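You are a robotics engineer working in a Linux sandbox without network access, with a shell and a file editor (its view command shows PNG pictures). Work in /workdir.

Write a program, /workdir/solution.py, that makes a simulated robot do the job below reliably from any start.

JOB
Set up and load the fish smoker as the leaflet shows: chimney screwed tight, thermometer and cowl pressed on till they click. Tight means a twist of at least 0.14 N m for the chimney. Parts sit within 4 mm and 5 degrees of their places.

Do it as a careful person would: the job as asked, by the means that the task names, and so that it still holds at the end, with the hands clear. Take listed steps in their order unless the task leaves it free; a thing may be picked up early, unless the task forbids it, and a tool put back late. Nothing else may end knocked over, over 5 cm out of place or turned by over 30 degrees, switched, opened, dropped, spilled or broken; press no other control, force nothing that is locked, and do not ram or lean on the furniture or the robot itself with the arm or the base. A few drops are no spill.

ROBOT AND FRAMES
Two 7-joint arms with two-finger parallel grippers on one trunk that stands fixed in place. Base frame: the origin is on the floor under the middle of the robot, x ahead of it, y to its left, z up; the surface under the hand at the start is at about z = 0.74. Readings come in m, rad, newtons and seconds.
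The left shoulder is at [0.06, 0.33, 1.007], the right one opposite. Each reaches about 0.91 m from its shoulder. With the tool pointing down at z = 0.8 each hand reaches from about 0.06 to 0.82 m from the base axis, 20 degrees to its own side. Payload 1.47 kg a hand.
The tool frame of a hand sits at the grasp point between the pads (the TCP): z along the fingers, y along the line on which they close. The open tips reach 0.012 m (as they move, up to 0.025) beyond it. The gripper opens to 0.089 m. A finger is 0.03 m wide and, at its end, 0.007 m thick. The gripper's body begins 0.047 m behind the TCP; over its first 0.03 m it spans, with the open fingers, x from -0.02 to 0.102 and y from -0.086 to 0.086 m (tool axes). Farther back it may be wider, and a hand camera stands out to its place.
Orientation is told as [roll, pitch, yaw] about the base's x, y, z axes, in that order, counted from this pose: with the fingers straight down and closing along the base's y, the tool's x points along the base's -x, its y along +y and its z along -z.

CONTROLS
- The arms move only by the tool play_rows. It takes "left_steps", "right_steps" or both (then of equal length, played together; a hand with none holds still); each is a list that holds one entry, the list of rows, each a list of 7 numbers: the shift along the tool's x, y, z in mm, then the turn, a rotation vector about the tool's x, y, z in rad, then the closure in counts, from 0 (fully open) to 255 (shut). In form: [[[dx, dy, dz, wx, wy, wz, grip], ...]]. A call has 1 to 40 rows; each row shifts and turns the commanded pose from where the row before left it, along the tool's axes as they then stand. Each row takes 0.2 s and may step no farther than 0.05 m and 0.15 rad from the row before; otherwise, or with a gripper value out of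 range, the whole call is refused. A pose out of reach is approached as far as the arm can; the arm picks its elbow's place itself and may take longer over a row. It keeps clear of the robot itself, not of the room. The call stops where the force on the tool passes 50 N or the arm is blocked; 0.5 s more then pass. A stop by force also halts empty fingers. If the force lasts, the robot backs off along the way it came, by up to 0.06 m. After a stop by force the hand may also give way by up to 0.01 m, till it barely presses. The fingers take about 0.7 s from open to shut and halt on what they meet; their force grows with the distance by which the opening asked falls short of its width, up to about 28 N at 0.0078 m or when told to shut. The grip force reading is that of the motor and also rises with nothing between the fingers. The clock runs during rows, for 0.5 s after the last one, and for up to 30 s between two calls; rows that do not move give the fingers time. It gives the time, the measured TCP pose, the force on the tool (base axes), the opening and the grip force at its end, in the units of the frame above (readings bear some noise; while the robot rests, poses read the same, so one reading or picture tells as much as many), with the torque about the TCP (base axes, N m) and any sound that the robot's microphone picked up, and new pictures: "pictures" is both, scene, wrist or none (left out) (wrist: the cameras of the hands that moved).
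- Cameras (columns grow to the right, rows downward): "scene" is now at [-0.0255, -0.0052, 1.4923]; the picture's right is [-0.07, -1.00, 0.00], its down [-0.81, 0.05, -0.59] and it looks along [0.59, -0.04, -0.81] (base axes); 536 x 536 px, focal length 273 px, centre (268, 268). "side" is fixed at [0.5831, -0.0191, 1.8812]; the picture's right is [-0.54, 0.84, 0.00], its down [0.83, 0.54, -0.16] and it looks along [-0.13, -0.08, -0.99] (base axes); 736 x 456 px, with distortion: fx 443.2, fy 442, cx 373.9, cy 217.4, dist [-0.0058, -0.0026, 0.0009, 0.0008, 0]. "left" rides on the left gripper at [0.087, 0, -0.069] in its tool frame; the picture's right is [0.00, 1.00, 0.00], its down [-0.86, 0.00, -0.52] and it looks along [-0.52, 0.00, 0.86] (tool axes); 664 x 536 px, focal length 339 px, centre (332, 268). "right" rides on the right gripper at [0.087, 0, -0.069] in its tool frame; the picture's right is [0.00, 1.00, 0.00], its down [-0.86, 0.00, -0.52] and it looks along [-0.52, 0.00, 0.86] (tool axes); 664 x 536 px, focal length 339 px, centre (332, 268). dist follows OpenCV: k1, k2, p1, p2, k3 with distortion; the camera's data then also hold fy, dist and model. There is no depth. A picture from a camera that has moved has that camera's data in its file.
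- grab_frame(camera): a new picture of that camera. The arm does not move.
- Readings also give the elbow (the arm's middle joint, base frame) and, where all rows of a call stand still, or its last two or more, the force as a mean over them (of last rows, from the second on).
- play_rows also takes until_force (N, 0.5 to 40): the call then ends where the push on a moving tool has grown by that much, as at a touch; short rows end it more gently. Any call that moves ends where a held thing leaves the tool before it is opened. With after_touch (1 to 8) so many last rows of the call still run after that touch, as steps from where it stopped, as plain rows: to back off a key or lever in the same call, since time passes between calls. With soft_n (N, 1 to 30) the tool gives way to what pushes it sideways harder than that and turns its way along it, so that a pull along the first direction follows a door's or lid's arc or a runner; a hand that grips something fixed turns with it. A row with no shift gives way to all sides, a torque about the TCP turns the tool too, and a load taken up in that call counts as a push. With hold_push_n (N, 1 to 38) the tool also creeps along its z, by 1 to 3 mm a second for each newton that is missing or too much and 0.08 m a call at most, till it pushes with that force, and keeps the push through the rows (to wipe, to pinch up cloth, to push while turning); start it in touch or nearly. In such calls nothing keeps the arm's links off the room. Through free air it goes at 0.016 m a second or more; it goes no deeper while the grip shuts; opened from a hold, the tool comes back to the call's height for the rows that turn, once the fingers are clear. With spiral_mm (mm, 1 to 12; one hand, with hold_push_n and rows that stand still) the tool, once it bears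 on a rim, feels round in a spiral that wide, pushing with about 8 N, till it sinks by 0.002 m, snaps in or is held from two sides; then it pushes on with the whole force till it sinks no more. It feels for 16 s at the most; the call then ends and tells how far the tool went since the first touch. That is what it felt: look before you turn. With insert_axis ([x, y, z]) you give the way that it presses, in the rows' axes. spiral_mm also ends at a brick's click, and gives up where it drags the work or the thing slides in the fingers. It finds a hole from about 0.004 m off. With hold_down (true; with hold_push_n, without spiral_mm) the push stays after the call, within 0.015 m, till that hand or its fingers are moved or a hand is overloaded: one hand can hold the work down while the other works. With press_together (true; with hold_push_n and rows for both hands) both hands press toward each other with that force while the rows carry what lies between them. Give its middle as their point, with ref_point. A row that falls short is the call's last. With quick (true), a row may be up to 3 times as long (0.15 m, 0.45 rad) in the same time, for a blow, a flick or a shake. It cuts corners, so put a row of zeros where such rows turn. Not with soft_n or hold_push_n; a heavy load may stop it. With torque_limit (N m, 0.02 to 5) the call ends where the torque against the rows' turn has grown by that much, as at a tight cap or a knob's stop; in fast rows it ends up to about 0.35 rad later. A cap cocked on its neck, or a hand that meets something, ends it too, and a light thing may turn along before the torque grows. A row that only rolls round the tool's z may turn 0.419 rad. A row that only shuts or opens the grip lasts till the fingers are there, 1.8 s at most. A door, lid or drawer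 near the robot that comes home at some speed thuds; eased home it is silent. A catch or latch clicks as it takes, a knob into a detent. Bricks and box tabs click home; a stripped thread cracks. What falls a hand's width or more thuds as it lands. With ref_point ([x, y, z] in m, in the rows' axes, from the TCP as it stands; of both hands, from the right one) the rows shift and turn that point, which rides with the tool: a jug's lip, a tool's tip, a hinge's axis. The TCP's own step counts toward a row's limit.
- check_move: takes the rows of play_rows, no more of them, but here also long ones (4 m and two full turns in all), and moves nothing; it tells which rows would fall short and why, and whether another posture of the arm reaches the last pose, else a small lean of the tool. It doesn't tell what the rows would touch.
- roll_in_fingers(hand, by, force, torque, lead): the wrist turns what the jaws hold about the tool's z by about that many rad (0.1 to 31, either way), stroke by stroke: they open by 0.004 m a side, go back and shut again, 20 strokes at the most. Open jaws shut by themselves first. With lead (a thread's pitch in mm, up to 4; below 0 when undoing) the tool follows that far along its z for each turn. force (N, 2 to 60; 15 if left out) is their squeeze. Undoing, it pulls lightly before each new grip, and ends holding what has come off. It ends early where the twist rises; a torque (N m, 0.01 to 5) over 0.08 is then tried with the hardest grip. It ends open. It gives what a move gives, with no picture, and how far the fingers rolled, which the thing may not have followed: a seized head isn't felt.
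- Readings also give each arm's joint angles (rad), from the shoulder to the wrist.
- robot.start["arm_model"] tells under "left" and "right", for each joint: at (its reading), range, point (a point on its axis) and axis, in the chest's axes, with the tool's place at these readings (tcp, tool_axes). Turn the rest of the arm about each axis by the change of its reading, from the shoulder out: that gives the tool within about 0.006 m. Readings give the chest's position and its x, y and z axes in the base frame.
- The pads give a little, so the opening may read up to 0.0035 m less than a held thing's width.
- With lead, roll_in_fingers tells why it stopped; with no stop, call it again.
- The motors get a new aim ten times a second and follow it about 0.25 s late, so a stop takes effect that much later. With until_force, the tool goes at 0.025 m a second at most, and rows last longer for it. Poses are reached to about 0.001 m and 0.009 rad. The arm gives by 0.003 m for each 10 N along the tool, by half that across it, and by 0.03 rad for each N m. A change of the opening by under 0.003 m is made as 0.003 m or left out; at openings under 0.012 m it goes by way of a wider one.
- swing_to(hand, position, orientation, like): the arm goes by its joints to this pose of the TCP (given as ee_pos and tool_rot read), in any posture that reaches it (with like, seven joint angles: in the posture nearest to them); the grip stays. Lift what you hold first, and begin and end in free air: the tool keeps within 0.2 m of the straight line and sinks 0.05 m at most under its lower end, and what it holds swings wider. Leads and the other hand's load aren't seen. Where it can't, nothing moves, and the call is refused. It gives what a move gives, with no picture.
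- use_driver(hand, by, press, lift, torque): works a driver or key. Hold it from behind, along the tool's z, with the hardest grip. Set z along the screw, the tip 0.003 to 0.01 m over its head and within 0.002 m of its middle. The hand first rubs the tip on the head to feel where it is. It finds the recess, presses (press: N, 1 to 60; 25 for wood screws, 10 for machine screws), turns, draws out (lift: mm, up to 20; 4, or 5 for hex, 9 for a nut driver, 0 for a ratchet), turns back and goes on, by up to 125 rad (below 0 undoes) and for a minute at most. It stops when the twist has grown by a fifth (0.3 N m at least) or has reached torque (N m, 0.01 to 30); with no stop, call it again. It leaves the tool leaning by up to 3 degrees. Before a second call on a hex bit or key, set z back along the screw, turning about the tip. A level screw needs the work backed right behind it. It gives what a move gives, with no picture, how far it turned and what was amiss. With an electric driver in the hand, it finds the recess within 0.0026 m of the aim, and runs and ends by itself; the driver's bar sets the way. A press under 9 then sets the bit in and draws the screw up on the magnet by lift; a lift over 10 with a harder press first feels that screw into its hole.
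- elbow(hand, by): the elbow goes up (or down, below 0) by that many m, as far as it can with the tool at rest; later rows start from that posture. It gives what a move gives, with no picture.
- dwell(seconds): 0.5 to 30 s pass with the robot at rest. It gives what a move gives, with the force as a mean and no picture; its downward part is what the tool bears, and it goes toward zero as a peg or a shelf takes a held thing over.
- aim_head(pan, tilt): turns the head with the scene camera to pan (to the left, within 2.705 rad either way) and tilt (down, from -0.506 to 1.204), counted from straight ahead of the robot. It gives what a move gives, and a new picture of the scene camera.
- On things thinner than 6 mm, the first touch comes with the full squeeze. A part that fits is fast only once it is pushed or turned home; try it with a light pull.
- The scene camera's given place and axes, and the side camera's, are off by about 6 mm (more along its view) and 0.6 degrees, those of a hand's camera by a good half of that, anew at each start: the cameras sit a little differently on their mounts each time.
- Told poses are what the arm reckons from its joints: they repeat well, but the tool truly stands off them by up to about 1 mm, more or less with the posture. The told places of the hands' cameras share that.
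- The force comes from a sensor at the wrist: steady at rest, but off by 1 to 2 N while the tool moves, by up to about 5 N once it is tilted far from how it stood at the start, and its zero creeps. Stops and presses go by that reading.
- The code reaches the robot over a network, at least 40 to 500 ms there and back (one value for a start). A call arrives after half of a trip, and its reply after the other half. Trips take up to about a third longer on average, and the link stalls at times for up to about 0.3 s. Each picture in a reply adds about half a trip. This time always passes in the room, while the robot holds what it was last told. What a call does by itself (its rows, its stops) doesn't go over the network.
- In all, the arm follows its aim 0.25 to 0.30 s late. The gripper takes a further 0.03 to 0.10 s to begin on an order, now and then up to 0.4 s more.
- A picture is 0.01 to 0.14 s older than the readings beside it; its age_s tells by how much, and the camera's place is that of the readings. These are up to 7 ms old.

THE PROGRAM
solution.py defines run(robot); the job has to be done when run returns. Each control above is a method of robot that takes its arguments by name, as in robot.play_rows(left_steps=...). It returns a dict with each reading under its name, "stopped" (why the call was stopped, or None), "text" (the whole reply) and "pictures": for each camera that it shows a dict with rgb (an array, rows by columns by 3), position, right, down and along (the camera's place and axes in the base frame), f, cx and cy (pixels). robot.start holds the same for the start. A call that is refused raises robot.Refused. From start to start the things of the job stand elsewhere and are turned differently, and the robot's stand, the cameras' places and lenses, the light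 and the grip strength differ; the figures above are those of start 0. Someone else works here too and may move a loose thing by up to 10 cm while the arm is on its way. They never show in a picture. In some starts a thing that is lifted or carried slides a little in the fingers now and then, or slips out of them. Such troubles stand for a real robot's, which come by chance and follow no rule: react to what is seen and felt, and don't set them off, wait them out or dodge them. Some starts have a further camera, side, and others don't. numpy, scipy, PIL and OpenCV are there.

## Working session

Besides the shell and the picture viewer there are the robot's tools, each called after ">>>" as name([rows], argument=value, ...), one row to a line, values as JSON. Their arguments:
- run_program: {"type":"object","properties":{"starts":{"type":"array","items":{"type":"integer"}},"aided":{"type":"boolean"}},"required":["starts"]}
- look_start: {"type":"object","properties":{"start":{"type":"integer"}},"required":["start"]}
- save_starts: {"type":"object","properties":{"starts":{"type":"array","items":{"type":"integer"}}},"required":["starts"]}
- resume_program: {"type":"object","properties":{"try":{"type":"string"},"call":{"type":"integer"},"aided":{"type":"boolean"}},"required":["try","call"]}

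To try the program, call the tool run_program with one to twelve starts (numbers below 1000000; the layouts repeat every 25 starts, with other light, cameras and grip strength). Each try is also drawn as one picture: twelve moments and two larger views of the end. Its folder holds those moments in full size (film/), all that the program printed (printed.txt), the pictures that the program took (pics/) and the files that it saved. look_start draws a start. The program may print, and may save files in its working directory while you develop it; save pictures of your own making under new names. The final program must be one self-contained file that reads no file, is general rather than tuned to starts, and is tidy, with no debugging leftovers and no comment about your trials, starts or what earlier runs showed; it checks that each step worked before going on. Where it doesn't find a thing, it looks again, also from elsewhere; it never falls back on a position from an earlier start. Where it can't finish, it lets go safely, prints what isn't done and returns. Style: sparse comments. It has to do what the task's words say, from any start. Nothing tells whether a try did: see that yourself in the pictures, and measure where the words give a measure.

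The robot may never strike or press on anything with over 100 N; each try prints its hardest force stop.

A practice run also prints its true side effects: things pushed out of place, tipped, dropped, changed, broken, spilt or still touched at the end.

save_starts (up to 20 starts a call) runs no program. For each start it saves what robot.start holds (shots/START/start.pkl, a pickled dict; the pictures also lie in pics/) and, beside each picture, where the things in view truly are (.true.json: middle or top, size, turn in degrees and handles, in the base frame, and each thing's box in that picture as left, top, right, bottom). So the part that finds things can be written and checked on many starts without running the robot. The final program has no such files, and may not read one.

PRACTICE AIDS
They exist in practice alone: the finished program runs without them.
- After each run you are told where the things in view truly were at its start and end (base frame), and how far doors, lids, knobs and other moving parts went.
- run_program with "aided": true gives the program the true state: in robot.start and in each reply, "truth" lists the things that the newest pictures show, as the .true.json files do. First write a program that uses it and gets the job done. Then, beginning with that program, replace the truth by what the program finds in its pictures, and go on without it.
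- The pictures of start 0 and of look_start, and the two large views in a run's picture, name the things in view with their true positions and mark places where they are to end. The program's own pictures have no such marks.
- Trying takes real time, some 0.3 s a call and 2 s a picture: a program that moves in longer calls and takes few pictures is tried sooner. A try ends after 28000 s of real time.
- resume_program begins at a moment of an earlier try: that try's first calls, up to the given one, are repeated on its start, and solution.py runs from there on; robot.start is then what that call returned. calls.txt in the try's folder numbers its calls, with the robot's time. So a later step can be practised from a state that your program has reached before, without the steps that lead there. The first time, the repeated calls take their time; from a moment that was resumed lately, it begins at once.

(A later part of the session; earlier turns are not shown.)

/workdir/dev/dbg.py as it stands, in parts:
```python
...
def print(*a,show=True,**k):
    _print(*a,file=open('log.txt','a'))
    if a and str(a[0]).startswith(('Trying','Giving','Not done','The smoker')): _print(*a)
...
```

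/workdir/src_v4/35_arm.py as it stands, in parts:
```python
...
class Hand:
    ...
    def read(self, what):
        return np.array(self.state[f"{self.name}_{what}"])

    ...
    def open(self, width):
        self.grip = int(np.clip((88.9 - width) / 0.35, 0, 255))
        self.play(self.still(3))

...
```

```bash
cd /workdir; cat dev/mont.py; ls runs/041_start154/f03[1-4]*; python dev/mont.py /tmp/m.jpg 2 1 0 runs/041_start154/f031_held_chamber.jpg runs/041_start154/f033_held_chamber.jpg runs/041_start154/f034* runs/041_start154/f059*
```

```text
import sys,glob
from PIL import Image, ImageDraw
# usage: mont.py out cols scale rot files...
out,cols,sc,rot=sys.argv[1],int(sys.argv[2]),float(sys.argv[3]),int(sys.argv[4])
fs=sys.argv[5:]
ims=[Image.open(f).convert('RGB').rotate(rot) for f in fs]
w=int(max(i.width for i in ims)*sc);h=int(max(i.height for i in ims)*sc)
W=Image.new('RGB',(w*cols,h*((len(ims)+cols-1)//cols)))
for i,im in enumerate(ims):
    im=im.resize((int(im.width*sc),int(im.height*sc)),Image.LANCZOS)
    ImageDraw.Draw(im).text((3,3),fs[i].split('/')[-1],fill=(255,255,0))
    W.paste(im,((i%cols)*w,(i//cols)*h))
W.save(out)
runs/041_start154/f031_held_chamber.jpg
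runs/041_start154/f032_fit_box.jpg
runs/041_start154/f033_held_chamber.jpg
runs/041_start154/f034_fit_box.jpg
```

View /tmp/m.jpg

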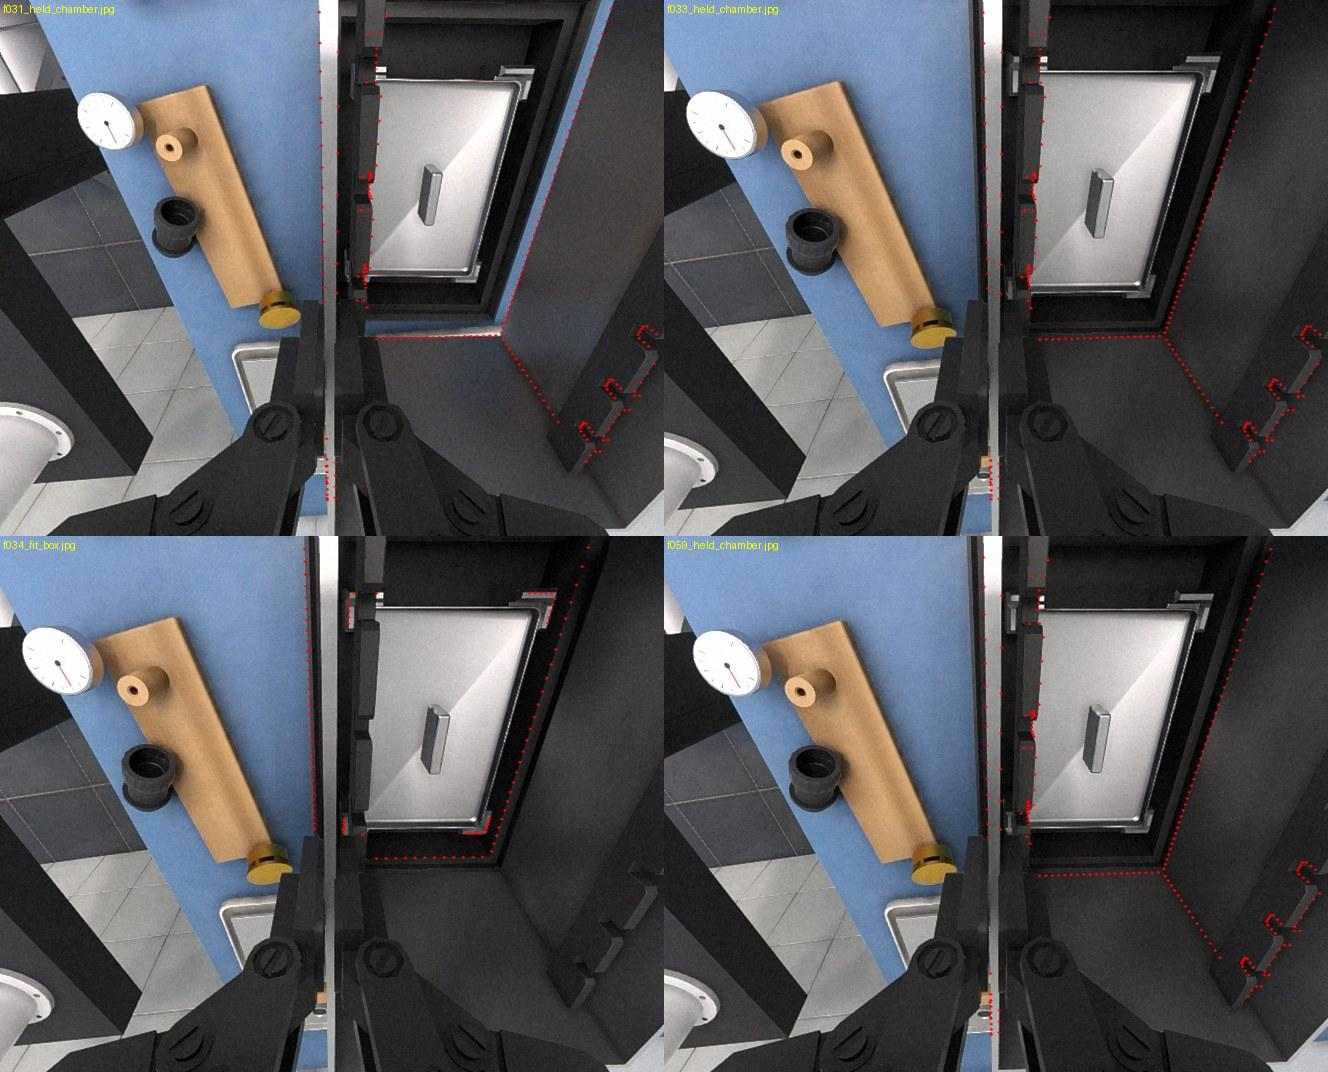

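```bash
cd /workdir; cat dev/world.py; python dev/tx.py 041 154 178 212 | cut -c1-140; grep -A22 -- "--- 20[345] " runs/041_start174/texts.txt | grep -i "right_wrist\|right_grasp\|right_open\|---\|heard"
```

```text
from d import *
def from_truth(t):
    """name -> list of poses in my object frames"""
    out={}
    for n,l in t.items():
        for u in l:
            c=np.array(u['centre'])*1000;y=rad(u['yaw']);z=u['foot_top_z'][0]*1000
            if n in('thermometer','chimney','chimney cowl'):
                a=rad(u['tilt']);T=pose(c,Z*y)@pose(turn=Y*a)
            elif 'rod' in n and n!='rod stand': T=flat(c[0],c[1],838,y)
            elif n=='drip plate': T=flat(c[0],c[1],c[2]-13,y)
            else: T=flat(c[0],c[1],z,y)
            out.setdefault(n,[]).append(T)
    return out
class Fake:
    def __init__(s,start): s.start=start
def fences(box):
    x,y=box[:2,3]
    return [(Shape([line((0,0,0),(1,0,0))],[[[0,-330,-50],[200,330,290]]]),pose((x+125,y,740),Y*np.arctan(0.45))),
            (Shape([line((0,0,0),(1,0,0))],[[[-900,-200,0],[900,0,900]]]),pose((x,y-550,740)))]
def job_of(s):
    st=pickle.load(open(f'/workdir/shots/{s}/start.pkl','rb'));J=Scene(Fake(st));P=from_truth(truth(s))
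    for p in J.parts:
        if P.get(p.name): p.set(P[p.name].pop(0),None)
    R=J.sprats+J.salmon;c=np.mean([r.pose[:3,3] for r in R],0)
    J.stand.set(flat(c[0],c[1],740,yaw_of(R[0].pose)),None)
    for h in J.hands:
        J.state[h.name+'_ee_pos']=h.rest[:3,3]/1000;J.state[h.name+'_tool_rot']=Rotation.from_matrix(h.rest[:3,:3]@DOWN).as_euler('xyz')
    return J
def lean_of(g): return int(round(np.degrees(np.arccos(np.clip(-g.pose[2,2],-1,1)))))*(1 if g.pose[2,0]>=-1e-6 else -1)
SH={'fire box':'BOX','wood chip pan':'PAN','drip plate':'PLATE','smoke chamber':'CHAMBER','sprat rod':'SPRATS','salmon rod':'SALMON','smoker lid':'LID','chimney':'CHIMNEY','thermometer':'THERMOMETER','chimney cowl':'COWL','rod stand':'STAND','board':'BOARD'}
def fits(run,start='*'):
    out={}
    with open(glob.glob(f'/workdir/runs/{run:03d}_start{start}/fits.pkl')[0],'rb') as f:
        while True:
            try: n,kind,name,T0,T,score,vs,others=pickle.load(f)
            except EOFError: return out
            V=[]
            for png,VT,ff,c,free,*loads in vs:
                rgb=cv2.imdecode(png,1);V.append(View({'rgb':rgb,'f':ff,'cx':c[0]+.5,'cy':c[1]+.5},VT,np.unpackbits(free)[:rgb.shape[0]*rgb.shape[1]].reshape(rgb.shape[:2]),[(globals()[SH[a]],b) for a,b in (loads[0] if loads else [])]))
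            out[n]=dict(kind=kind,name=name,shape=globals()[SH[name]],T0=T0,T=T,score=score,views=V,others=[(globals()[SH[a]],b) for a,b in others])
def jointdims(items,make,d,free,widths=(2,1.5,1.5,1,1,0.8,0.8),dim_stiff=0.05):
    """items: [views, T, spread, others]; shared dims, separate poses"""
    d=dict(d)
    for w in widths:
        S=make(**d);S2=[make(**{**d,f:d[f]+0.01}) for f in free];A=[];b=[];m=[];n6=6*len(items)
        for k,(views,T,spread,others) in enumerate(items):
            for v in views:
                pts,pix,n=v.trace(S,T,others)
                if not len(pts): continue
                eye=apply(inv(T),v.eye);E=S.outline(eye)[:,:3]
                idx=np.array([np.argmin(((E-p)**2).sum(1)) for p in pts]);J=v.slopes(T,pts,n)
                R=np.zeros((len(pts),n6+len(free)));R[:,6*k:6*k+6]=J
                for j,s in enumerate(S2):
                    E2=s.outline(eye)[:,:3]
                    if len(E2)==len(E): R[:,n6+j]=(J[:,:3]*(E2[idx]-E[idx])/0.01).sum(1)
                o,me=peaks(v.contrast(pix,n,int(2*w+2)),w);A.append(R);b.append(o);m.append(me)
        A=np.vstack(A);b=np.concatenate(b);m=np.concatenate(m)
        st=np.r_[np.concatenate([0.1/(np.array(i[2],float)+1e-4)**2 for i in items]),np.full(len(free),dim_stiff)];x=np.zeros(A.shape[1])
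        for _ in range(6):
            W=A.T*m/(1+((b-A@x)/(0.5*w))**2);x=np.linalg.solve(W@A+np.diag(st),W@b)
        for k,i in enumerate(items): i[1]=nudged(i[1],x[6*k:6*k+6])
        for f,e in zip(free,x[n6:]): d[f]+=e
    print('score',m.mean().round(3),'med',np.median(np.abs(b)).round(2),{f:round(float(d[f]),2) for f in free})
    return d
def seg(a,b,n): return line(a,b,norm(np.subtract(b,a))/(n+0.5))
def over(s):
    f=sorted(glob.glob(f'/workdir/runs/01[5-9]_start{s}/over.pkl'))
    if not f: return None
    c=f'/tmp/over{s}.pkl';o=pickle.load(open(f[-1],'rb'))
    if not os.path.exists(c): pickle.dump({h:(find_mount([p for p,_ in o[h]]),1) for h in('left','right')},open(c,'wb'))
    M=pickle.load(open(c,'rb'));o['mounts']=M
    o['views']=[View(p,T@M[h][0],free_pixels(p,M[h][0],88.9)) for h in('left','right') for p,T in o[h][1:]]
    return o
def full(s):
    J=job_of(s);f=f'/tmp/found{s}.pkl'
    if os.path.exists(f):
        F=pickle.load(open(f,'rb'));J.board.set(flat(*F[2][:2,3],740,yaw_of(F[2])),None)
        for p,T in zip(J.fittings,F[-3:]):
            if T is not None and norm(T[:3,3]-p.pose[:3,3])<10 and angle(p.pose[:3,2],Z)>0.2: p.set(pose(p.pose[:3,3],T[:3,:3]),None)
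    if J.board.local is None: J.board.set(flat(J.box.pose[0,3]-160,J.box.pose[1,3],740,-np.pi/2),None)
    if J.box.pose[:3,0]@(-0.3,-1,0)<0: J.box.set(J.box.pose@flat(0,0,0,np.pi),None)
    return J
179 play_ r [0.5753,-0.3528,0.9175] [0.0,0.0,-1.621] [0.6,-0.5,-0.5] 0.0139 
180 play_ r [0.5758,-0.3539,0.8822] [0.007,0.0,-1.621] [0.5,-0.2,-0.4] 0.0139 
181 play_ r [0.5758,-0.3539,0.8823] [0.007,0.0,-1.623] [-0.3,-0.3,-0.2] 0.0029 
182 play_ r [0.5569,-0.1912,0.9582] [0.007,-0.002,-1.672] [0.7,-0.3,-6.1] 0.0032 
183 play_ r [0.5388,-0.0297,0.9673] [0.002,0.001,-1.71] [0.3,-0.4,-6.0] 0.0032 
185 play_ r [0.5412,-0.0336,0.9636] [0.027,-0.002,-1.731] [0.4,-0.3,-6.0] 0.0032 
186 play_ r [0.5413,-0.0334,0.9334] [0.021,-0.009,-1.721] [0.4,-0.3,-5.9] 0.0032 
188 play_ r [0.5391,-0.0333,0.9307] [0.04,0.007,-1.721] [0.5,0.5,-5.4] 0.0032 
189 play_ r [0.5373,-0.0315,0.9258] [0.042,0.002,-1.721] [-0.5,2.0,-4.1] 0.0032 T
190 play_ r [0.5399,-0.0365,0.9343] [0.04,-0.004,-1.721] [0.7,-0.4,-6.1] 0.0032 
191 play_ r [0.5388,-0.0331,0.9352] [0.04,-0.002,-1.721] [0.4,-0.1,-5.6] 0.0032 
193 play_ r [0.5392,-0.0332,0.9319] [0.033,-0.01,-1.729] [0.6,-0.1,-5.8] 0.0032 
194 play_ r [0.5394,-0.032,0.9284] [0.033,-0.007,-1.726] [-1.5,-0.6,-4.1] 0.0032 T
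195 play_ r [0.54,-0.0342,0.9355] [0.032,-0.016,-1.726] [0.7,-0.2,-6.4] 0.0032 
197 play_ r [0.5409,-0.0323,0.9324] [0.033,-0.012,-1.717] [0.5,-0.2,-5.8] 0.0032 
198 play_ r [0.5397,-0.0313,0.9286] [0.033,-0.014,-1.719] [-0.5,0.3,-4.8] 0.0032 T
199 play_ r [0.541,-0.0322,0.9367] [0.03,-0.011,-1.728] [0.4,-0.2,-5.8] 0.0032 
201 play_ r [0.5399,-0.035,0.9332] [0.028,-0.007,-1.717] [1.1,2.2,-3.6] 0.0032 
202 play_ r [0.54,-0.0339,0.9312] [0.028,-0.003,-1.719] [0.9,1.8,-4.9] 0.0032 T
203 play_ r [0.5397,-0.0371,0.9364] [0.026,-0.021,-1.728] [0.6,-0.4,-6.0] 0.0032 
205 play_ r [0.5415,-0.0336,0.9319] [0.033,-0.016,-1.717] [0.8,0.7,-5.3] 0.0032 
206 play_ r [0.5423,-0.033,0.9291] [0.043,-0.005,-1.719] [0.8,2.0,-5.0] 0.0029 T
207 play_ r [0.541,-0.0347,0.9364] [0.025,-0.023,-1.726] [0.5,-0.3,-6.1] 0.0032 
209 play_ r [0.5378,-0.0332,0.9318] [0.035,-0.025,-1.728] [0.4,-0.6,-4.9] 0.0032 
210 play_ r [0.5375,-0.0327,0.9284] [0.033,-0.024,-1.726] [0.5,-0.4,-5.8] 0.0032 T
211 play_ r [0.5375,-0.0336,0.9368] [0.038,-0.003,-1.715] [0.5,-0.4,-6.0] 0.0032 
--- 203 play_rows {'pictures': 'none'}
right_wrist_torque: [0.17, 0.0, 0.22]
right_opening: 0.0032
right_grasp_force: 25.6
--- 204 play_rows {'pictures': 'none'}
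right_wrist_torque: [-0.07, 0.32, 0.01]
right_opening: 0.0044
right_grasp_force: 27.2
--- 205 play_rows {'pictures': 'none'}
right_wrist_torque: [-0.03, 0.29, 0.02]
right_opening: 0.0048
right_grasp_force: 26.3
```

```bash
cd /workdir; cat src/25_search.py; cat src/00_head.py; ls runs/041_start174/pics | sed -n 1,200p | grep png | tr '\n' ' '; cat dev/drop.py | head -40
```

```text
# ---------------------------------------------------------------- searching

BINS = 12


def edge_maps(smooth, tolerance):
    """For each direction, how near a clean edge of that direction is to each pixel."""
    gx, gy = [cv2.Sobel(smooth, -1, *d) / 4 for d in ((1, 0), (0, 1))]
    xx, xy, yy = [cv2.GaussianBlur(cv2.transform(g, np.full((1, 3), 1 / 3)), (0, 0), 0.8)
                  for g in (gx * gx, gx * gy, gy * gy)]
    strength, twice = np.hypot(xx - yy, 2 * xy) ** 0.5, np.arctan2(2 * xy, xx - yy)
    strength = strength ** 2 / (strength ** 2 + 50)
    disc = cv2.getStructuringElement(cv2.MORPH_ELLIPSE, (2 * (tolerance // 2) + 1,) * 2)
    maps = np.array([cv2.GaussianBlur(cv2.dilate(strength * np.maximum(np.cos(twice - a), 0) ** 4, disc), (0, 0),
                                      0.4 * tolerance) for a in np.arange(BINS, dtype=np.float32) * 2 * np.pi / BINS])
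    return maps - maps.mean(0)


def bins(normals):
    return np.rint(np.arctan2(normals[:, 1], normals[:, 0]) / np.pi * BINS).astype(int) % BINS


def directions(n):
    z, a = 1 - (2 * np.arange(n) + 1) / n, np.arange(n) * np.pi * (3 - 5 ** 0.5)
    return np.c_[np.sqrt(1 - z * z) * np.cos(a), np.sqrt(1 - z * z) * np.sin(a), z]


def grid(*axes):
    return np.stack(np.meshgrid(*axes, indexing="ij"), -1).reshape(-1, len(axes))


def summits(scores, keep, apart):
    """Row and column of the highest places that lie well apart."""
    scores, found = scores.astype(np.float32), []
    for _ in range(keep):
        found.append(np.unravel_index(scores.argmax(), scores.shape))
        cv2.circle(scores, (int(found[-1][1]), int(found[-1][0])), int(apart), -9, -1)
    return found


class Atlas:
    """The pictures redrawn as seen from straight above, on any level."""
    CELL, RIM = 3.0, 100

    def __init__(self, views):
        self.views, self.layers = views, {}
        self.fine = np.dstack(np.meshgrid(np.arange(180, 930, self.CELL / 2), np.arange(-720, 560, self.CELL / 2)))
        self.places = self.fine[::2, ::2]

    def layer(self, z, colour=None):
        """The share of a colour, or the edge maps, in per cent and with an empty rim all round."""
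        z = round(z / 8) * 8
        if (z, colour) not in self.layers:
            total, count = 0, 0.3
            for view in self.views:
                pixels = view.project(np.dstack([self.fine, np.full(self.fine.shape[:2], z)]))
                image, seen = sample(view.smooth, pixels), view.sees(pixels)
                maps, seen = colour(image)[None] if colour else edge_maps(image, 3), seen[::2, ::2]
                total, count = total + maps[:, ::2, ::2] * seen, count + seen
            self.layers[z, colour] = np.pad(np.rint(100 * total / count).astype(np.int8), [(0, 0)] + [(self.RIM,) * 2] * 2)
        return self.layers[z, colour]

    def guess_upright(self, shape, z, keep):
        """The likeliest poses of a part that stands on the given level."""
        edges = shape.edges[np.abs(shape.edges[:, 5]) < 0.1]
        edges = edges[~shape.hides(edges[:, :3], 500 * Z)]
        edges = edges[::1 + len(edges) // 110]
        rows, columns = self.places.shape[:2]

        def total(T, points, colour, kinds):
            cells = np.rint(apply(T, points)[:, :2] / self.CELL).astype(int) + self.RIM
            return sum((self.layer(z + up, colour)[k, y:y + rows, x:x + columns]
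                        for (x, y), up, k in zip(cells, points[:, 2], kinds)), np.zeros(1, np.int16)) / (100 * len(points))

        best, yaws = np.full((rows, columns), -9.0), np.zeros((rows, columns))
        for yaw in np.arange(-np.pi, np.pi, min(0.1, 4 / norm(edges[:, :2], axis=1).max())):
            T = flat(0, 0, 0, yaw)
            score = total(T, edges[:, :3], None, bins(apply(T, np.cross(edges[:, 3:], Z))))
            if shape.colour:
                score += 0.15 * total(T, shape.marks, shape.colour, itertools.repeat(0))
            yaws[score > best], best = yaw, np.maximum(best, score)
        return [flat(*self.places[at], z, yaws[at]) for at in summits(best, keep, 7)]

    def blobs(self, colour, size, levels, allowed):
        """Places of patches of a colour and size, within what is allowed on each level."""
        images = [self.layer(z, colour)[0, self.RIM:-self.RIM, self.RIM:-self.RIM] / 100 for z in levels]
        patches = np.array([cv2.GaussianBlur(image, (0, 0), size / 12) - cv2.GaussianBlur(image, (0, 0), size / 4.25)
                            for image in images]) * allowed
        best, level = patches.max(0), np.take(levels, patches.argmax(0))
        return [np.r_[self.places[at], level[at]] for at in summits(best, 5, 9) if best[at] > max(0.1, 0.6 * best.max())]


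def tint(views, colour, points):
    """How much of the colour shows at the points."""
    shares = [colour(sample(view.smooth, pixels))[view.sees(pixels)] for view in views for pixels in [view.project(points)]]
    return float(np.concatenate([*shares, [0]]).mean())


def ramp(value, low, high):
    return np.clip((value - low) / (high - low), 0, 1)


def colourless(rgb):
    return ramp(np.abs(rgb[..., 0] - rgb[..., 2]) / (rgb[..., 1] + 30), 0.3, 0.15)


def black(rgb):
    return colourless(rgb) * ramp(rgb[..., 1], 100, 60)


def steel(rgb):
    return colourless(rgb) * ramp(rgb[..., 1], 60, 100)


def brass(rgb):
    return ramp((rgb[..., 1] - rgb[..., 2]) / (rgb[..., 0] + 10), 0.3, 0.45)


def wood(rgb):
    return ramp((rgb[..., 0] - rgb[..., 2]) / (rgb[..., 0] + 10), 0.12, 0.28)


def orange(rgb):
    return ramp((rgb[..., 0] - rgb[..., 1]) / (rgb[..., 0] + 10), 0.1, 0.25)


def guess_shifts(views, shape, poses, centre, reach):
    """Shifts each pose to where it best suits the edges round the centre; gives them with the likeliest first."""
    shifts = grid(*[np.arange(-(r // 3), r // 3 + 1) * 3.0 for r in reach])
    scores, count = np.zeros((len(poses), len(shifts))), np.zeros((len(poses), 1))
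    for view in views:
        if not view.sees(view.project(centre[None]))[0]:
            continue
        scale = view.f / norm(view.eye - centre)
        low, high = [np.maximum(view.project(centre) + s * scale, 0).astype(int) for s in (-90, 90)]
        window = np.s_[low[1]:high[1], low[0]:high[0]]
        maps = edge_maps(view.smooth[window], int(np.ceil(2 * scale))) * view.free[window]
        moves = view.project(centre + shifts) - view.project(centre) - low
        for i, T in enumerate(poses):
            _, pixels, normals = view.trace(shape, T)
            at = np.clip(np.rint(pixels[:, None] + moves).astype(int), 0, np.array(maps.shape[:0:-1]) - 1)
            scores[i] += maps[bins(normals)[:, None], at[..., 1], at[..., 0]].sum(0)
            count[i] += len(pixels)
    scores /= np.sqrt((count + 1) * (count.mean() + 1))
    return [shifted(poses[i], shifts[scores[i].argmax()]) for i in np.argsort(-scores.max(1))]
"""Sets up and loads the fish smoker. Lengths are in mm, poses are 4 x 4 matrices in the base frame."""
import contextlib
import itertools
import re
from operator import itemgetter

import cv2
import numpy as np
from numpy.linalg import inv, norm
from scipy.optimize import linear_sum_assignment
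from scipy.spatial.transform import Rotation

X, Y, Z = np.eye(3)
DOWN = np.diag([-1.0, 1.0, -1.0])
TABLE = 740.0
rad, first, second = np.radians, itemgetter(0), itemgetter(1)


class Trouble(Exception):
    """A step did not work and may be tried again."""


# ---------------------------------------------------------------- poses

def pose(p=(0, 0, 0), turn=(0, 0, 0)):
    T = np.eye(4)
    T[:3, :3] = turn if np.ndim(turn) == 2 else Rotation.from_rotvec(turn).as_matrix()
    T[:3, 3] = p
    return T


def flat(x, y, z, yaw=0.0):
    return pose((x, y, z), Z * yaw)


def apply(T, points):
    return np.asarray(points, float) @ T[:3, :3].T + T[:3, 3]


def shifted(T, by):
    return pose(by) @ T


def rotvec(R):
    return Rotation.from_matrix(R[..., :3, :3]).as_rotvec()


def unit(v):
    return np.asarray(v, float) / (norm(v, axis=-1, keepdims=True) + 1e-12)


def angle(a, b):
    return float(np.arccos(np.clip(unit(a) @ unit(b), -1, 1)))


def wrap(a):
    return (a + np.pi) % (2 * np.pi) - np.pi


def yaw_of(T):
    return float(np.arctan2(T[1, 0], T[0, 0]))


def frame(p, z, y):
    """Pose at p with the given z axis and a y axis as near to y as can be."""
    z = unit(z)
    x = unit(np.cross(y, z))
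    return pose(p, np.array([x, np.cross(z, x), z]).T)


def along(p, z):
    return frame(p, z, Y if abs(unit(z)[1]) < 0.9 else X)


def tool(p, yaw, lean=0.0):
    """Tool pose with the camera on the side that yaw points to; lean > 0 points the fingers that way."""
    return flat(*p, yaw + np.pi) @ pose(turn=Y * lean) @ pose(turn=DOWN)


def tip_reach(opening):
    """How far the finger tips stand beyond the TCP; they swing on 55 mm links."""
    return np.sqrt(55.0 ** 2 - (opening / 2 - 9.0) ** 2) - 30.0

000_left.png 000_right.png 000_scene.png 000_side.png 012_left.png 017_left.png 020_left.png 028_right.png 033_right.png 036_right.png 041_right.png 046_right.png 053_right.png 060_left.png 066_left.png 072_left.png 079_right.png 083_right.png 089_right.png 101_right.png 103_right.png 107_right.png 116_right.png 119_right.png 124_right.png 127_right.png 134_left.png 136_left.png 140_left.png 163_right.png 165_right.png 169_right.png 178_right.png 181_right.png 187_right.png 189_right.png 195_left.png 197_left.png 202_left.png 208_left.png 211_left.png 217_left.png 219_left.png 227_right.png 229_right.png 233_right.png 239_right.png 254_left.png 259_left.png 262_left.png 268_right.png 272_right.png 275_right.png 280_right.png 282_right.png 286_right.png 300_left.png 304_left.png 307_left.png 314_right.png 318_right.png 321_right.png 326_left.png 331_left.png 334_left.png 339_right.png 344_right.png 347_right.png 355_left.png 358_left.png 360_left.png 367_right.png 370_right.png 373_right.png 380_left.png 382_left.png 388_left.png 392_left.png 395_left.png 402_right.png 406_right.png 409_right.png 414_left.png 419_left.png 422_left.png 427_right.png 432_right.png 435_right.png 442_left.png 446_left.png 448_left.png 455_right.png 458_right.png 461_right.png 467_left.png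 469_left.png 476_left.png 480_left.png 483_left.png 489_right.png 
# ---- drop tests
import os
_rng=[None];_follow=Hand.follow
def _f(h,path):
    p=h.load
    if p is not None and getattr(p,'drops',0)>0 and not getattr(h,'busy',0):
        p.drops-=1;k=int(_rng[0].integers(*ROWS));rows=h.rows(path)[:k+3];g=int((88.9-h.opening-9)/.35)
        for r in rows[k:]: r[6]=g
        z0=h.pose[:3,3];h.play(rows);h.shut();print('DROP',p.name,'row',k,'from',z0,'hand now',h.pose[:3,3],h.state['sounds'])
        raise Trouble('dropped on purpose')
    _follow(h,path)
Hand.follow=_f
def _tr(J,p):
    T=J.state.get('truth') or []
    for u in T:
        if u['name']==p.name and (p.local is None or norm(np.array(u['centre'])*1000-p.pose[:3,3])<45): print('   truth',u['name'],u['centre'],'yaw',u['yaw'],'tilt',u.get('tilt'))
_find=Job.find
def _fd(J,*P):
    try: _find(J,*P)
    finally:
        for p in P:
            print('FOUND',p.name,None if p.local is None else (p.pose[:3,3],p.pose[:3,2].round(2).tolist()));_tr(J,p)
Job.find=_fd
_pic=Hand.picture
def _pc(h):
    r=h.robot.grab_frame(camera=h.name);h.state['truth']=r.get('truth');return r['pictures'][h.name],h.pose
Hand.picture=_pc
def _try(J,*P):
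    for p in (J.share(list(P)) if len(P)>1 else P):
        p.drops=NDROP.get(p.name,0)
        try: J.fit_in(p);print('RESULT ok',p.name,p.setbacks)
        except Trouble as t: print('RESULT FAIL',p.name,t);J.free_hands()
def _rods(J):
    _rng[0]=np.random.default_rng(int(J.hands[0].pose[0,3]*10))
    J.survey(*J.large);J.fit_in(J.chamber);_try(J,*J.sprats);_try(J,*J.salmon)
```

View /workdir/runs/041_start174/film.png

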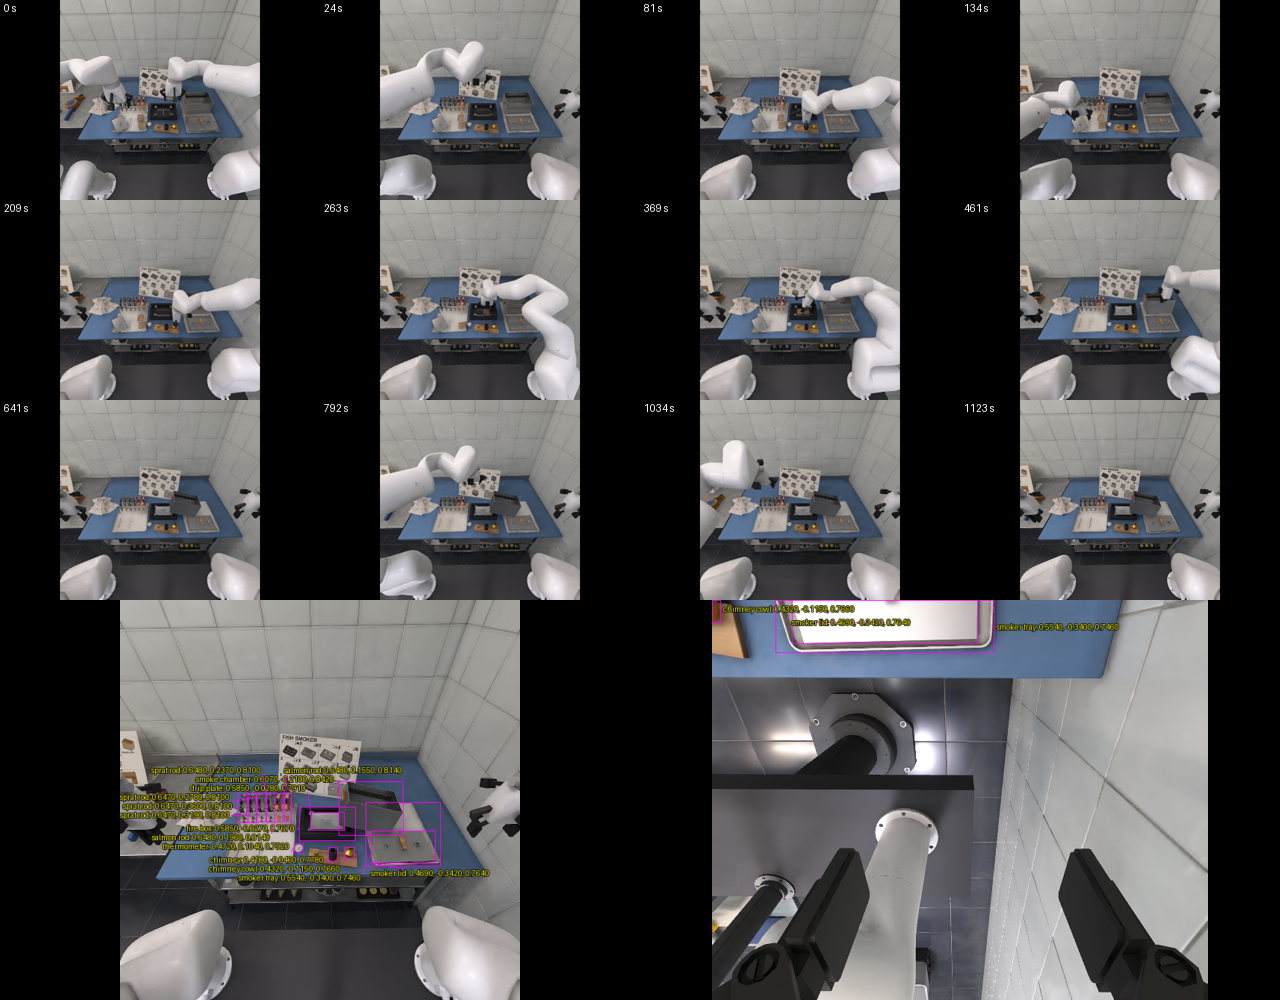

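```bash
cd /workdir; python - <<'E'
import glob,re
for d in sorted(glob.glob('runs/0[234]*_start*')):
    try: L=open(d+'/log.txt').read().split('\n')
    except: continue
    if int(d[5:8])<28: continue
    last=None
    for i,l in enumerate(L):
        m=re.match(r'\d+/\d+ grip (\w+)',l)
        if m: last=m.group(1)
        if l.startswith('Trying') or l.startswith('Giving'):
            print(d[5:],last,l[12:110].replace('the commanded pose is now the measured one.','').replace('hand was held up','').replace('the held thing left the tool','SLIP'))
E
```

```text
028_start82 chamber : the smoke chamber sits 4.3 mm aside, 3.1 mm high and 1.0 degrees off.
028_start82 chimney : the right : stopped in row 5 (right hand): SLIP; the com
028_start82 chimney : no grip takes the chimney to its place.
028_start82 chimney : no grip takes the chimney to its place.
028_start82 chimney : no grip takes the chimney to its place.
028_start82 chimney : no grip takes the chimney to its place.
028_start82 chimney o grip takes the chimney to its place.
028_start84 pan : the left : stopped in row 5 (left hand): SLIP; the comma
028_start84 lid : the right : stopped in row 4 (right hand): SLIP; the com
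028_start88 thermometer : the thermometer does not sit in the fingers as it should.
028_start88 thermometer : the thermometer does not sit in the fingers as it should.
028_start88 thermometer : the thermometer does not sit in the fingers as it should.
028_start88 thermometer : the thermometer does not sit in the fingers as it should.
028_start88 thermometer : the thermometer does not sit in the fingers as it should.
028_start88 thermometer he thermometer does not sit in the fingers as it should.
028_start99 chimney : the fingers did not get round the thermometer.
028_start99 thermometer : the thermometer does not click.
028_start99 thermometer eed at least one array to concatenate.
029_start104 cowl : the right : stopped in row 5 (right hand): SLIP; the com
029_start113 sprat : the left : stopped in row 11 (left hand): SLIP; the comm
029_start113 sprat : the sprat rod is nowhere to be seen.
029_start113 sprat : the sprat rod is nowhere to be seen.
029_start113 sprat : the sprat rod is nowhere to be seen.
029_start113 sprat : the sprat rod is nowhere to be seen.
029_start113 sprat he sprat rod is nowhere to be seen.
029_start121 None : the wood chip pan has moved.
030_start200 sprat : dropped on purpose.
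030_start200 sprat : no grip takes the sprat rod to its place.
030_start200 sprat : dropped on purpose.
030_start200 sprat : no grip takes the sprat rod to its place.
030_start200 sprat : dropped on purpose.
030_start200 sprat : no grip takes the sprat rod to its place.
030_start200 sprat : no grip takes the sprat rod to its place.
030_start200 salmon : dropped on purpose.
030_start200 salmon : no grip takes the salmon rod to its place.
030_start200 salmon : dropped on purpose.
030_start200 salmon : no grip takes the salmon rod to its place.
030_start203 sprat : dropped on purpose.
030_start203 sprat : no grip takes the sprat rod to its place.
030_start203 sprat : no grip takes the sprat rod to its place.
030_start203 sprat : no grip takes the sprat rod to its place.
030_start203 sprat : no grip takes the sprat rod to its place.
030_start203 sprat : no grip takes the sprat rod to its place.
030_start203 sprat : dropped on purpose.
030_start203 sprat : no grip takes the salmon rod to its place.
030_start203 sprat : no grip takes the salmon rod to its place.
030_start203 salmon : dropped on purpose.
030_start206 sprat : dropped on purpose.
030_start206 sprat : dropped on purpose.
030_start206 sprat : dropped on purpose.
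030_start206 sprat : the sprat rod is not where it was.
030_start206 sprat : dropped on purpose.
030_start206 salmon : dropped on purpose.
030_start206 salmon : no grip takes the salmon rod to its place.
030_start206 salmon : dropped on purpose.
030_start210 sprat : dropped on purpose.
030_start210 sprat : dropped on purpose.
030_start210 sprat : no grip takes the sprat rod to its place.
030_start210 sprat : dropped on purpose.
030_start210 sprat : the left : stopped in row 4 (left hand): SLIP; the comma
030_start210 sprat : no grip takes the sprat rod to its place.
030_start210 sprat : no grip takes the sprat rod to its place.
030_start210 sprat : no grip takes the salmon rod to its place.
030_start210 sprat : no grip takes the salmon rod to its place.
030_start210 sprat : no grip takes the salmon rod to its place.
030_start210 sprat : no grip takes the salmon rod to its place.
032_start210 sprat  the rod is caught
032_start210 sprat  the rod is caught
032_start210 sprat  the rod is caught
033_start210 sprat  the rod is caught
034_start110 None : the wood chip pan has moved.
034_start110 plate : the right : stopped in row 8 (right hand): SLIP; the com
034_start114 sprat : the left : stopped in row 9 (left hand): SLIP; the comma
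034_start115 sprat : the right : stopped in row 7 (right hand): SLIP; the com
034_start115 sprat : the right : stopped in row 5 (right hand): SLIP; the com
035_start118 thermometer : the right : out of reach.
035_start122 chamber : the right : stopped in row 5 (right hand): SLIP; the com
035_start123 chimney : the left : out of reach.
036_start101 pan : the right : stopped in row 5 (right hand): SLIP; the com
036_start101 chamber : the smoke chamber sits 6.3 mm aside, 11.4 mm high and 4.7 degrees off.
036_start101 sprat : the right hand has no clear way.
036_start101 sprat : the right hand has no clear way.
036_start108 pan : the right : stopped in row 9 (right hand): SLIP; the com
036_start108 lid : the right : stopped in row 5 (right hand): SLIP; the com
036_start112 thermometer : the smoker lid is not where it was.
036_start143 sprat : the left : stopped in row 11 (left hand): SLIP; the comm
036_start143 sprat : no grip takes the sprat rod to its place.
036_start143 sprat : no grip takes the sprat rod to its place.
036_start143 sprat : no grip takes the sprat rod to its place.
036_start143 sprat : no grip takes the sprat rod to its place.
036_start143 sprat o grip takes the sprat rod to its place.
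036_start149 cowl : the right : stopped in row 12 (right hand): SLIP; the co
037_start125 pan : the wood chip pan has moved.
037_start126 thermometer : the thermometer does not click.
037_start131 sprat : the left : stopped in row 5 (left hand): SLIP; the comma
037_start131 chimney : the left : stopped in row 6 (left hand): SLIP; the comma
037_start131 chimney : the chimney is nowhere to be seen.
037_start131 chimney : no grip takes the chimney to its place.
037_start131 chimney : the chimney is nowhere to be seen.
037_start131 chimney : the chimney is nowhere to be seen.
037_start131 chimney he chimney is nowhere to be seen.
039_start138 None : the wood chip pan has moved.
039_start138 pan : the wood chip pan is not where it was.
039_start138 pan : the wood chip pan does not sit in the fingers as it should.
039_start138 pan : no grip takes the wood chip pan to its place.
039_start138 pan : no grip takes the wood chip pan to its place.
039_start138 pan : no grip takes the wood chip pan to its place.
039_start138 pan o grip takes the wood chip pan to its place.
041_start142 pan : the right : stopped in row 6 (right hand): SLIP; the com
041_start142 pan : the wood chip pan does not go down into its place.
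041_start142 sprat : the left : stopped in row 5 (left hand): SLIP; the comma
041_start154 chamber : the smoke chamber does not go down into its place.
041_start174 chamber : the smoke chamber does not sit in the fingers as it should.
041_start174 chamber : the right : stopped in row 9 (right hand): SLIP; the com
041_start174 chamber : the smoke chamber is not where it was.
041_start174 chamber : the smoke chamber is not where it was.
041_start174 chamber : the smoke chamber is not where it was.
041_start174 chamber he smoke chamber is not where it was.
```

```bash
cd /workdir; grep "held\|misfit\|down" runs/041_start154/log.txt | grep -v chamber | cut -c1-90 | head -50; grep "fit box" runs/041_start154/log.txt | cut -c1-90; cat dev/d.py
```

```text
256/95 7 held pan [ 2.1 -0.1  1.7 -0.4 -0.6 -0.7] 0.77
261/98 9 held pan [ 0.1 -0.   0.2 -0.1 -0.2 -0. ] 0.77
266/100 down pan [ 0.5 -0.4  1.3] [-0.03, -0.24, 0.23] [-0.7  0.2  1.6] stopped in row 15 
271/105 misfit pan [0.6 1.7 0.7]
306/126 15 held pan [ 0.  -0.   0.6 -0.1 -0.6  0.2] 0.65
310/129 17 held pan [ 0.4 -0.  -0.5 -0.  -1.2 -0. ] 0.76
316/131 down pan [0.4 0.  0.3] [0.08, -0.28, -0.04] [0.9 0.1 0.3] stopped in row 17 (right
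321/136 misfit pan [1.3 0.4 0.8]
353/155 23 held plate [-0.3 -0.   1.7  0.   0.4  0.2] 0.63
357/158 25 held plate [-0.   0.  -0.   0.1  0.   0. ] 0.66
363/160 down plate [-0.1 -0.6  0.7] [-0.16, -0.33, -0.18] [-0.3  0.6  0.8] stopped in row 
368/165 misfit plate [1.1 1.5 0.4]
597/309 64 held sprat [ 0.1  0.3  1.6  1.  -0.2 -0.1] 0.56
604/312 66 held sprat [-0.2  0.2  0.1  0.2  0.6  0.2] 0.6
610/314 down sprat [-0.1 -0.1  1.6] [-0.52, -0.31, -0.07] [-0.7  0.5  1. ] stopped in row 
615/319 misfit sprat [0.6 0.1 0.5]
639/335 72 held sprat [-0.2 -0.1 -6.6 -0.4  0.4  0.2] 0.6
646/338 74 held sprat [-0.   0.2  0.3  0.1  0.   0. ] 0.61
652/340 down sprat [ 0.  -0.3  0.1] [0.23, 0.18, -0.15] [-0.4  0.6  0.8] stopped in row 16
657/345 misfit sprat [0.7 0.3 0.4]
682/361 80 held sprat [-0.   0.3  1.7  0.6  0.   0.1] 0.55
689/364 82 held sprat [-0.2  0.2  0.1  0.1  0.5  0.2] 0.6
694/366 down sprat [ 0.6 -0.2  1.4] [0.09, -0.4, 0.3] [-0.7  1.1  1.7] stopped in row 16 (
699/371 misfit sprat [0.5 0.5 0.4]
723/387 88 held sprat [-0.1  1.5  1.8  0.6  0.   0.1] 0.6
730/390 90 held sprat [ 0.  -0.  -0.2  0.1 -0.1  0. ] 0.6
736/392 down sprat [ 0.2 -0.3  1.1] [-0.14, -0.32, 0.0] [-0.5  0.5  1.3] stopped in row 17
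741/397 misfit sprat [ 0.5 -0.4  0.1]
763/411 96 held salmon [-0.1 -0.8  0.1  0.   0.1  0.2] 0.66
770/414 98 held salmon [-0.   0.1  0.2  0.1  0.  -0. ] 0.64
775/416 down salmon [-0.1  0.3 -1.3] [-0.09, -0.11, -0.04] [-0.2  2.   0.6] stopped in row
780/421 misfit salmon [ 0.5 -0.1  0.2]
803/436 104 held salmon [-0.   0.1  2.9  1.1  0.   0.1] 0.61
810/439 106 held salmon [-0.1 -0.4 -1.7 -1.1  0.2  0. ] 0.63
816/441 down salmon [ 0.3 -0.4  0.4] [0.34, -0.28, -0.27] [0.1 0.2 1. ] stopped in row 16 
821/446 misfit salmon [0.3 0.6 0.5]
859/469 113 held lid [ 0.  -0.   0.1 -0.3  0.1 -0. ] 0.55
863/472 114 held lid [ 0.1 -0.1 -0.2 -0.  -0.1 -0. ] 0.51
867/474 down lid [0.8 1.3 4.8] [-0.12, 0.11, 0.26] [ 0.2  0.  -3.5] stopped in row 10 (rig
874/475 down lid [-1.3 -0.7 -0.6] [-0.06, -0.24, -0.08] [-0.5 -0.2 -0.7] 
880/480 misfit lid [ 1.3 -0.7  0.2]
1102/562 121 held chimney [-0.3 -0.3 -0.   0.9 -0.7 -0.3] 0.48
1141/582 123 held chimney [-2.5 -0.1 -2.3 -0.2  0.7 -0. ] 0.43
1145/585 125 held chimney [-0.  -0.  -0.  -0.   0.2  0. ] 0.43
1150/587 down chimney [-0.1  0.5  6.9] [-0.14, 0.16, 0.02] [-0.4  0.3  0.3] stopped in row
1266/612 129 held thermometer [-0.2  0.6 -0.1  1.9 -0.1  0. ] 0.44
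1269/615 131 held thermometer [-0.2 -0.1  0.1 -0.1  0.1  0. ] 0.53
1277/617 down thermometer [-1.1  0.2 11.6] [-0.07, -0.61, 0.08] [-0.2  0.   1. ] stopped i
1291/622 down thermometer [ 0.4 -0.2  1.8] [0.11, -0.03, 0.03] [-1.5  0.3  3. ] stopped in
1326/641 135 held cowl [-0.4  2.6 -3.   5.5  3.4 -0. ] 0.67
256/95 8 fit box [ 0.3 -0.1 -0.6 -0.2  0.1  0. ] 0.74
261/98 10 fit box [ 0.2 -0.  -0.6 -0.3 -0.  -0.1] 0.72
271/105 11 fit box [ 0.1 -0.3 -0.7 -0.3 -0.1 -0. ] 0.75
306/126 16 fit box [ 0.5  0.8 -0.4  0.  -0.1 -0.2] 0.73
310/129 18 fit box [-0.1 -0.  -0.4 -0.  -0.2 -0. ] 0.69
321/136 19 fit box [ 0.1  0.  -0.5  0.1 -0.1  0. ] 0.72
353/155 24 fit box [-1.3  0.1 -0.9  0.4  0.   0.4] 0.75
357/158 26 fit box [ 0.1 -0.2 -0.7 -0.6  0.1  0. ] 0.61
368/165 27 fit box [ 0.2  0.  -0.7  0.2  0.  -0.1] 0.69
405/184 32 fit box [ 1.4  0.2 -1.1 -0.8 -0.3 -0.4] 0.65
409/187 34 fit box [-0.1 -0.1 -0.7  0.1 -0.1  0.1] 0.66
415/192 36 fit box [-0.2 -0.3 -0.4 -0.3 -0.1 -0. ] 0.7
420/196 38 fit box [ 0.2  0.1 -0.  -0.4 -0.   0. ] 0.61
425/200 40 fit box [-0.2 -0.2 -0.1 -0.6 -0.1  0. ] 0.71
430/204 42 fit box [ 0.3  0.1 -0.3 -0.3 -0.2 -0.1] 0.66
435/208 44 fit box [-0.2  0.2 -0.5 -0.2 -0.1  0.1] 0.68
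525/261 48 fit box [-0.2  0.2 -1.2 -1.6  0.1  0. ] 0.66
529/264 50 fit box [ 0.1 -0.1 -0.6 -0.1 -0.  -0.1] 0.65
534/268 52 fit box [ 0.3 -0.5 -0.5 -0.2 -0.2 -0. ] 0.69
538/272 54 fit box [-0.6  0.1 -0.3 -0.4 -0.  -0. ] 0.69
543/276 56 fit box [ 0.8  0.4 -0.6 -0.1 -0.1 -0. ] 0.71
547/280 58 fit box [-0.5 -0.2 -0.2 -0.3 -0.1  0. ] 0.65
552/284 60 fit box [ 0.3 -0.1 -0.1 -0.3 -0.1  0. ] 0.61
import sys,glob,json,pickle,os,time
for _f in sorted(glob.glob('/workdir/src/*.py')): exec(compile(open(_f).read(),_f,'exec'))
np.set_printoptions(precision=2,suppress=True,linewidth=200)
def told(c):
    return frame(np.array(c['position'])*1000,c['along'],c['down'])
def loadpic(f):
    c=json.load(open(f[:-4]+'.json'));c['rgb']=cv2.imread(f)[:,:,::-1].copy();return c
def save(f,ims,cols=2):
    h=max(i.shape[0] for i in ims);w=max(i.shape[1] for i in ims)
    W=np.zeros((h*((len(ims)+cols-1)//cols),w*cols,3),np.uint8)
    for k,i in enumerate(ims): W[k//cols*h:k//cols*h+i.shape[0],k%cols*w:k%cols*w+i.shape[1]]=i
    cv2.imwrite(f,W[:,:,::-1])
def overlay(v,items,sc=4,gamma=0.75,pad=15,maxw=620,dots=True,full=False,text=''):
    P=[v.trace(s,T)[1] for s,T in items];uv=np.vstack(P)
    if not len(uv) and not full: return np.zeros((5,5,3),np.uint8)
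    lo=np.zeros(2,int) if full else np.maximum(uv.min(0)-pad,0).astype(int);hi=np.array(v.rgb.shape[1::-1]) if full else (uv.max(0)+pad).astype(int)
    im=v.rgb[lo[1]:hi[1],lo[0]:hi[0]];sc=min(sc,maxw/max(im.shape[1],im.shape[0]*1.2))
    im=cv2.resize((255*(im/255.)**gamma).astype(np.uint8),None,fx=sc,fy=sc,interpolation=cv2.INTER_CUBIC if sc>1 else cv2.INTER_AREA)
    if dots:
      for k,p in enumerate(P):
        for q in ((p-lo+0.5)*sc-0.5): cv2.circle(im,tuple(np.round(q*8).astype(int)),8,[(255,0,0),(0,255,0),(255,0,255),(255,255,0)][k%4],-1,cv2.LINE_AA,3)
    if text: cv2.putText(im,text,(3,13),0,0.45,(255,255,0),1,cv2.LINE_AA)
    return im
def plane(v,O,ex,ey,res=0.25,gamma=0.8,grid=10,axes=(0,1)):
    a=np.arange(ex[0],ex[1],res);b=np.arange(ey[1],ey[0],-res)
    A,B=np.meshgrid(a,b);P=np.zeros(A.shape+(3,));P[...,axes[0]]=A;P[...,axes[1]]=B
    uv=v.project(apply(O,P)).astype(np.float32)
    im=cv2.remap(v.rgb,uv[...,0],uv[...,1],cv2.INTER_CUBIC);im=(255*(im/255.)**gamma).astype(np.uint8)
    if grid:
        o=im.copy()
        for g in range(int(np.ceil(ex[0]/grid))*grid,int(ex[1])+1,grid):
            x=int(round((g-ex[0])/res));cv2.line(o,(x,0),(x,o.shape[0]),(0,255,0),1)
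            for i in (im,o): cv2.putText(i,str(g),(x+1,10),0,0.33,(255,0,0))
        for g in range(int(np.ceil(ey[0]/grid))*grid,int(ey[1])+1,grid):
            y=int(round((ey[1]-g)/res));cv2.line(o,(0,y),(o.shape[1],y),(0,255,0),1)
            for i in (im,o): cv2.putText(i,str(g),(1,y-1),0,0.33,(255,0,0))
        im=cv2.addWeighted(im,0.75,o,0.25,0)
    return im
def show(T): return f'{T[:3,3].round(2)} {np.degrees(Rotation.from_matrix(T[:3,:3]).as_euler("xyz")).round(2)}'
def delta(A,B):
    D=inv(A)@B;return np.r_[D[:3,3],np.degrees(rotvec(D))]
FM=np.ones((536,664),np.uint8)
for sx in (1,-1):
    cv2.fillPoly(FM,[np.array([[332+sx*(x-332),y] for x,y in [(0,536),(0,470),(50,455),(140,320),(195,318),(225,400),(195,500),(332,500),(332,536)]],np.int32)],0)
def fitdims(views,make,d,free,T,spread,mounts=None,widths=(2.5,2,1.5,1,1,0.8),verbose=True):
    """joint pose, dims (and camera mount) fit"""
    d=dict(d);spread=np.array(spread,float);C=np.eye(4);T0=[v.T.copy() for v in views];d0=dict(d)
    for w in widths:
        S=make(**d);A=[];b=[];m=[]
        S2=[make(**{**d,f:d[f]+0.01}) for f in free]
        for v in views:
            pts,pix,n=v.trace(S,T)
            if not len(pts): continue
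            eye=apply(inv(T),v.eye);E=S.outline(eye)[:,:3]
            idx=np.array([np.argmin(((E-p)**2).sum(1)) for p in pts])
            J=v.slopes(T,pts,n)
            JD=[]
            for s in S2:
                E2=s.outline(eye)[:,:3]
                if len(E2)!=len(E): JD.append(np.zeros(len(pts)));continue
                JD.append((J[:,:3]*(E2[idx]-E[idx])/0.01).sum(1))
            JM=-v.slopes(v.T,apply(inv(v.T)@T,pts),n) if mounts else np.zeros((len(pts),6))
            o,me=peaks(v.contrast(pix,n,int(2*w+2)),w)
            A.append(np.column_stack([J,JM]+JD));b.append(o);m.append(me)
        A=np.vstack(A);b=np.concatenate(b);m=np.concatenate(m)
        st=np.r_[0.1/(spread+1e-4)**2,np.full(6,1e-3),np.full(len(free),0.05)];x=np.zeros(A.shape[1])
        for _ in range(6):
            W=A.T*m/(1+((b-A@x)/(0.5*w))**2);x=np.linalg.solve(W@A+np.diag(st),W@b)
        T=nudged(T,x[:6]);C=nudged(C,x[6:12])
        for v,t in zip(views,T0): v.T=t@C
        for f,e in zip(free,x[12:]): d[f]+=e
    if verbose:
        print(show(T),'score',m.mean().round(3),'med',np.median(np.abs(b)).round(2),{f:round(float(d[f]),2) for f in free})
        if mounts: print('mount change',delta(np.eye(4),C))
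    return T,d,C
from scipy.optimize import least_squares
def collect(views,S,Ts,w=1.0):
    obs=[]
    for v,T in zip(views,Ts):
        pts,pix,n=v.trace(S,T);E=S.outline(apply(inv(T),v.eye))[:,:3]
        idx=np.array([np.argmin(((E-p)**2).sum(1)) for p in pts])
        o,me=peaks(v.contrast(pix,n,4),w);obs.append((idx,pix+n*o[:,None],n,np.sqrt(me)))
    return obs
def truth(s):
    out={}
    for c in ('side','scene','left','right'):
        f=f'/workdir/shots/{s}/pics/000_{c}.true.json'
        if os.path.exists(f):
            for t in json.load(open(f))['things']:
                l=out.setdefault(t['name'],[])
                if not any(t['centre']==u['centre'] for u in l): l.append(t)
    return out
```

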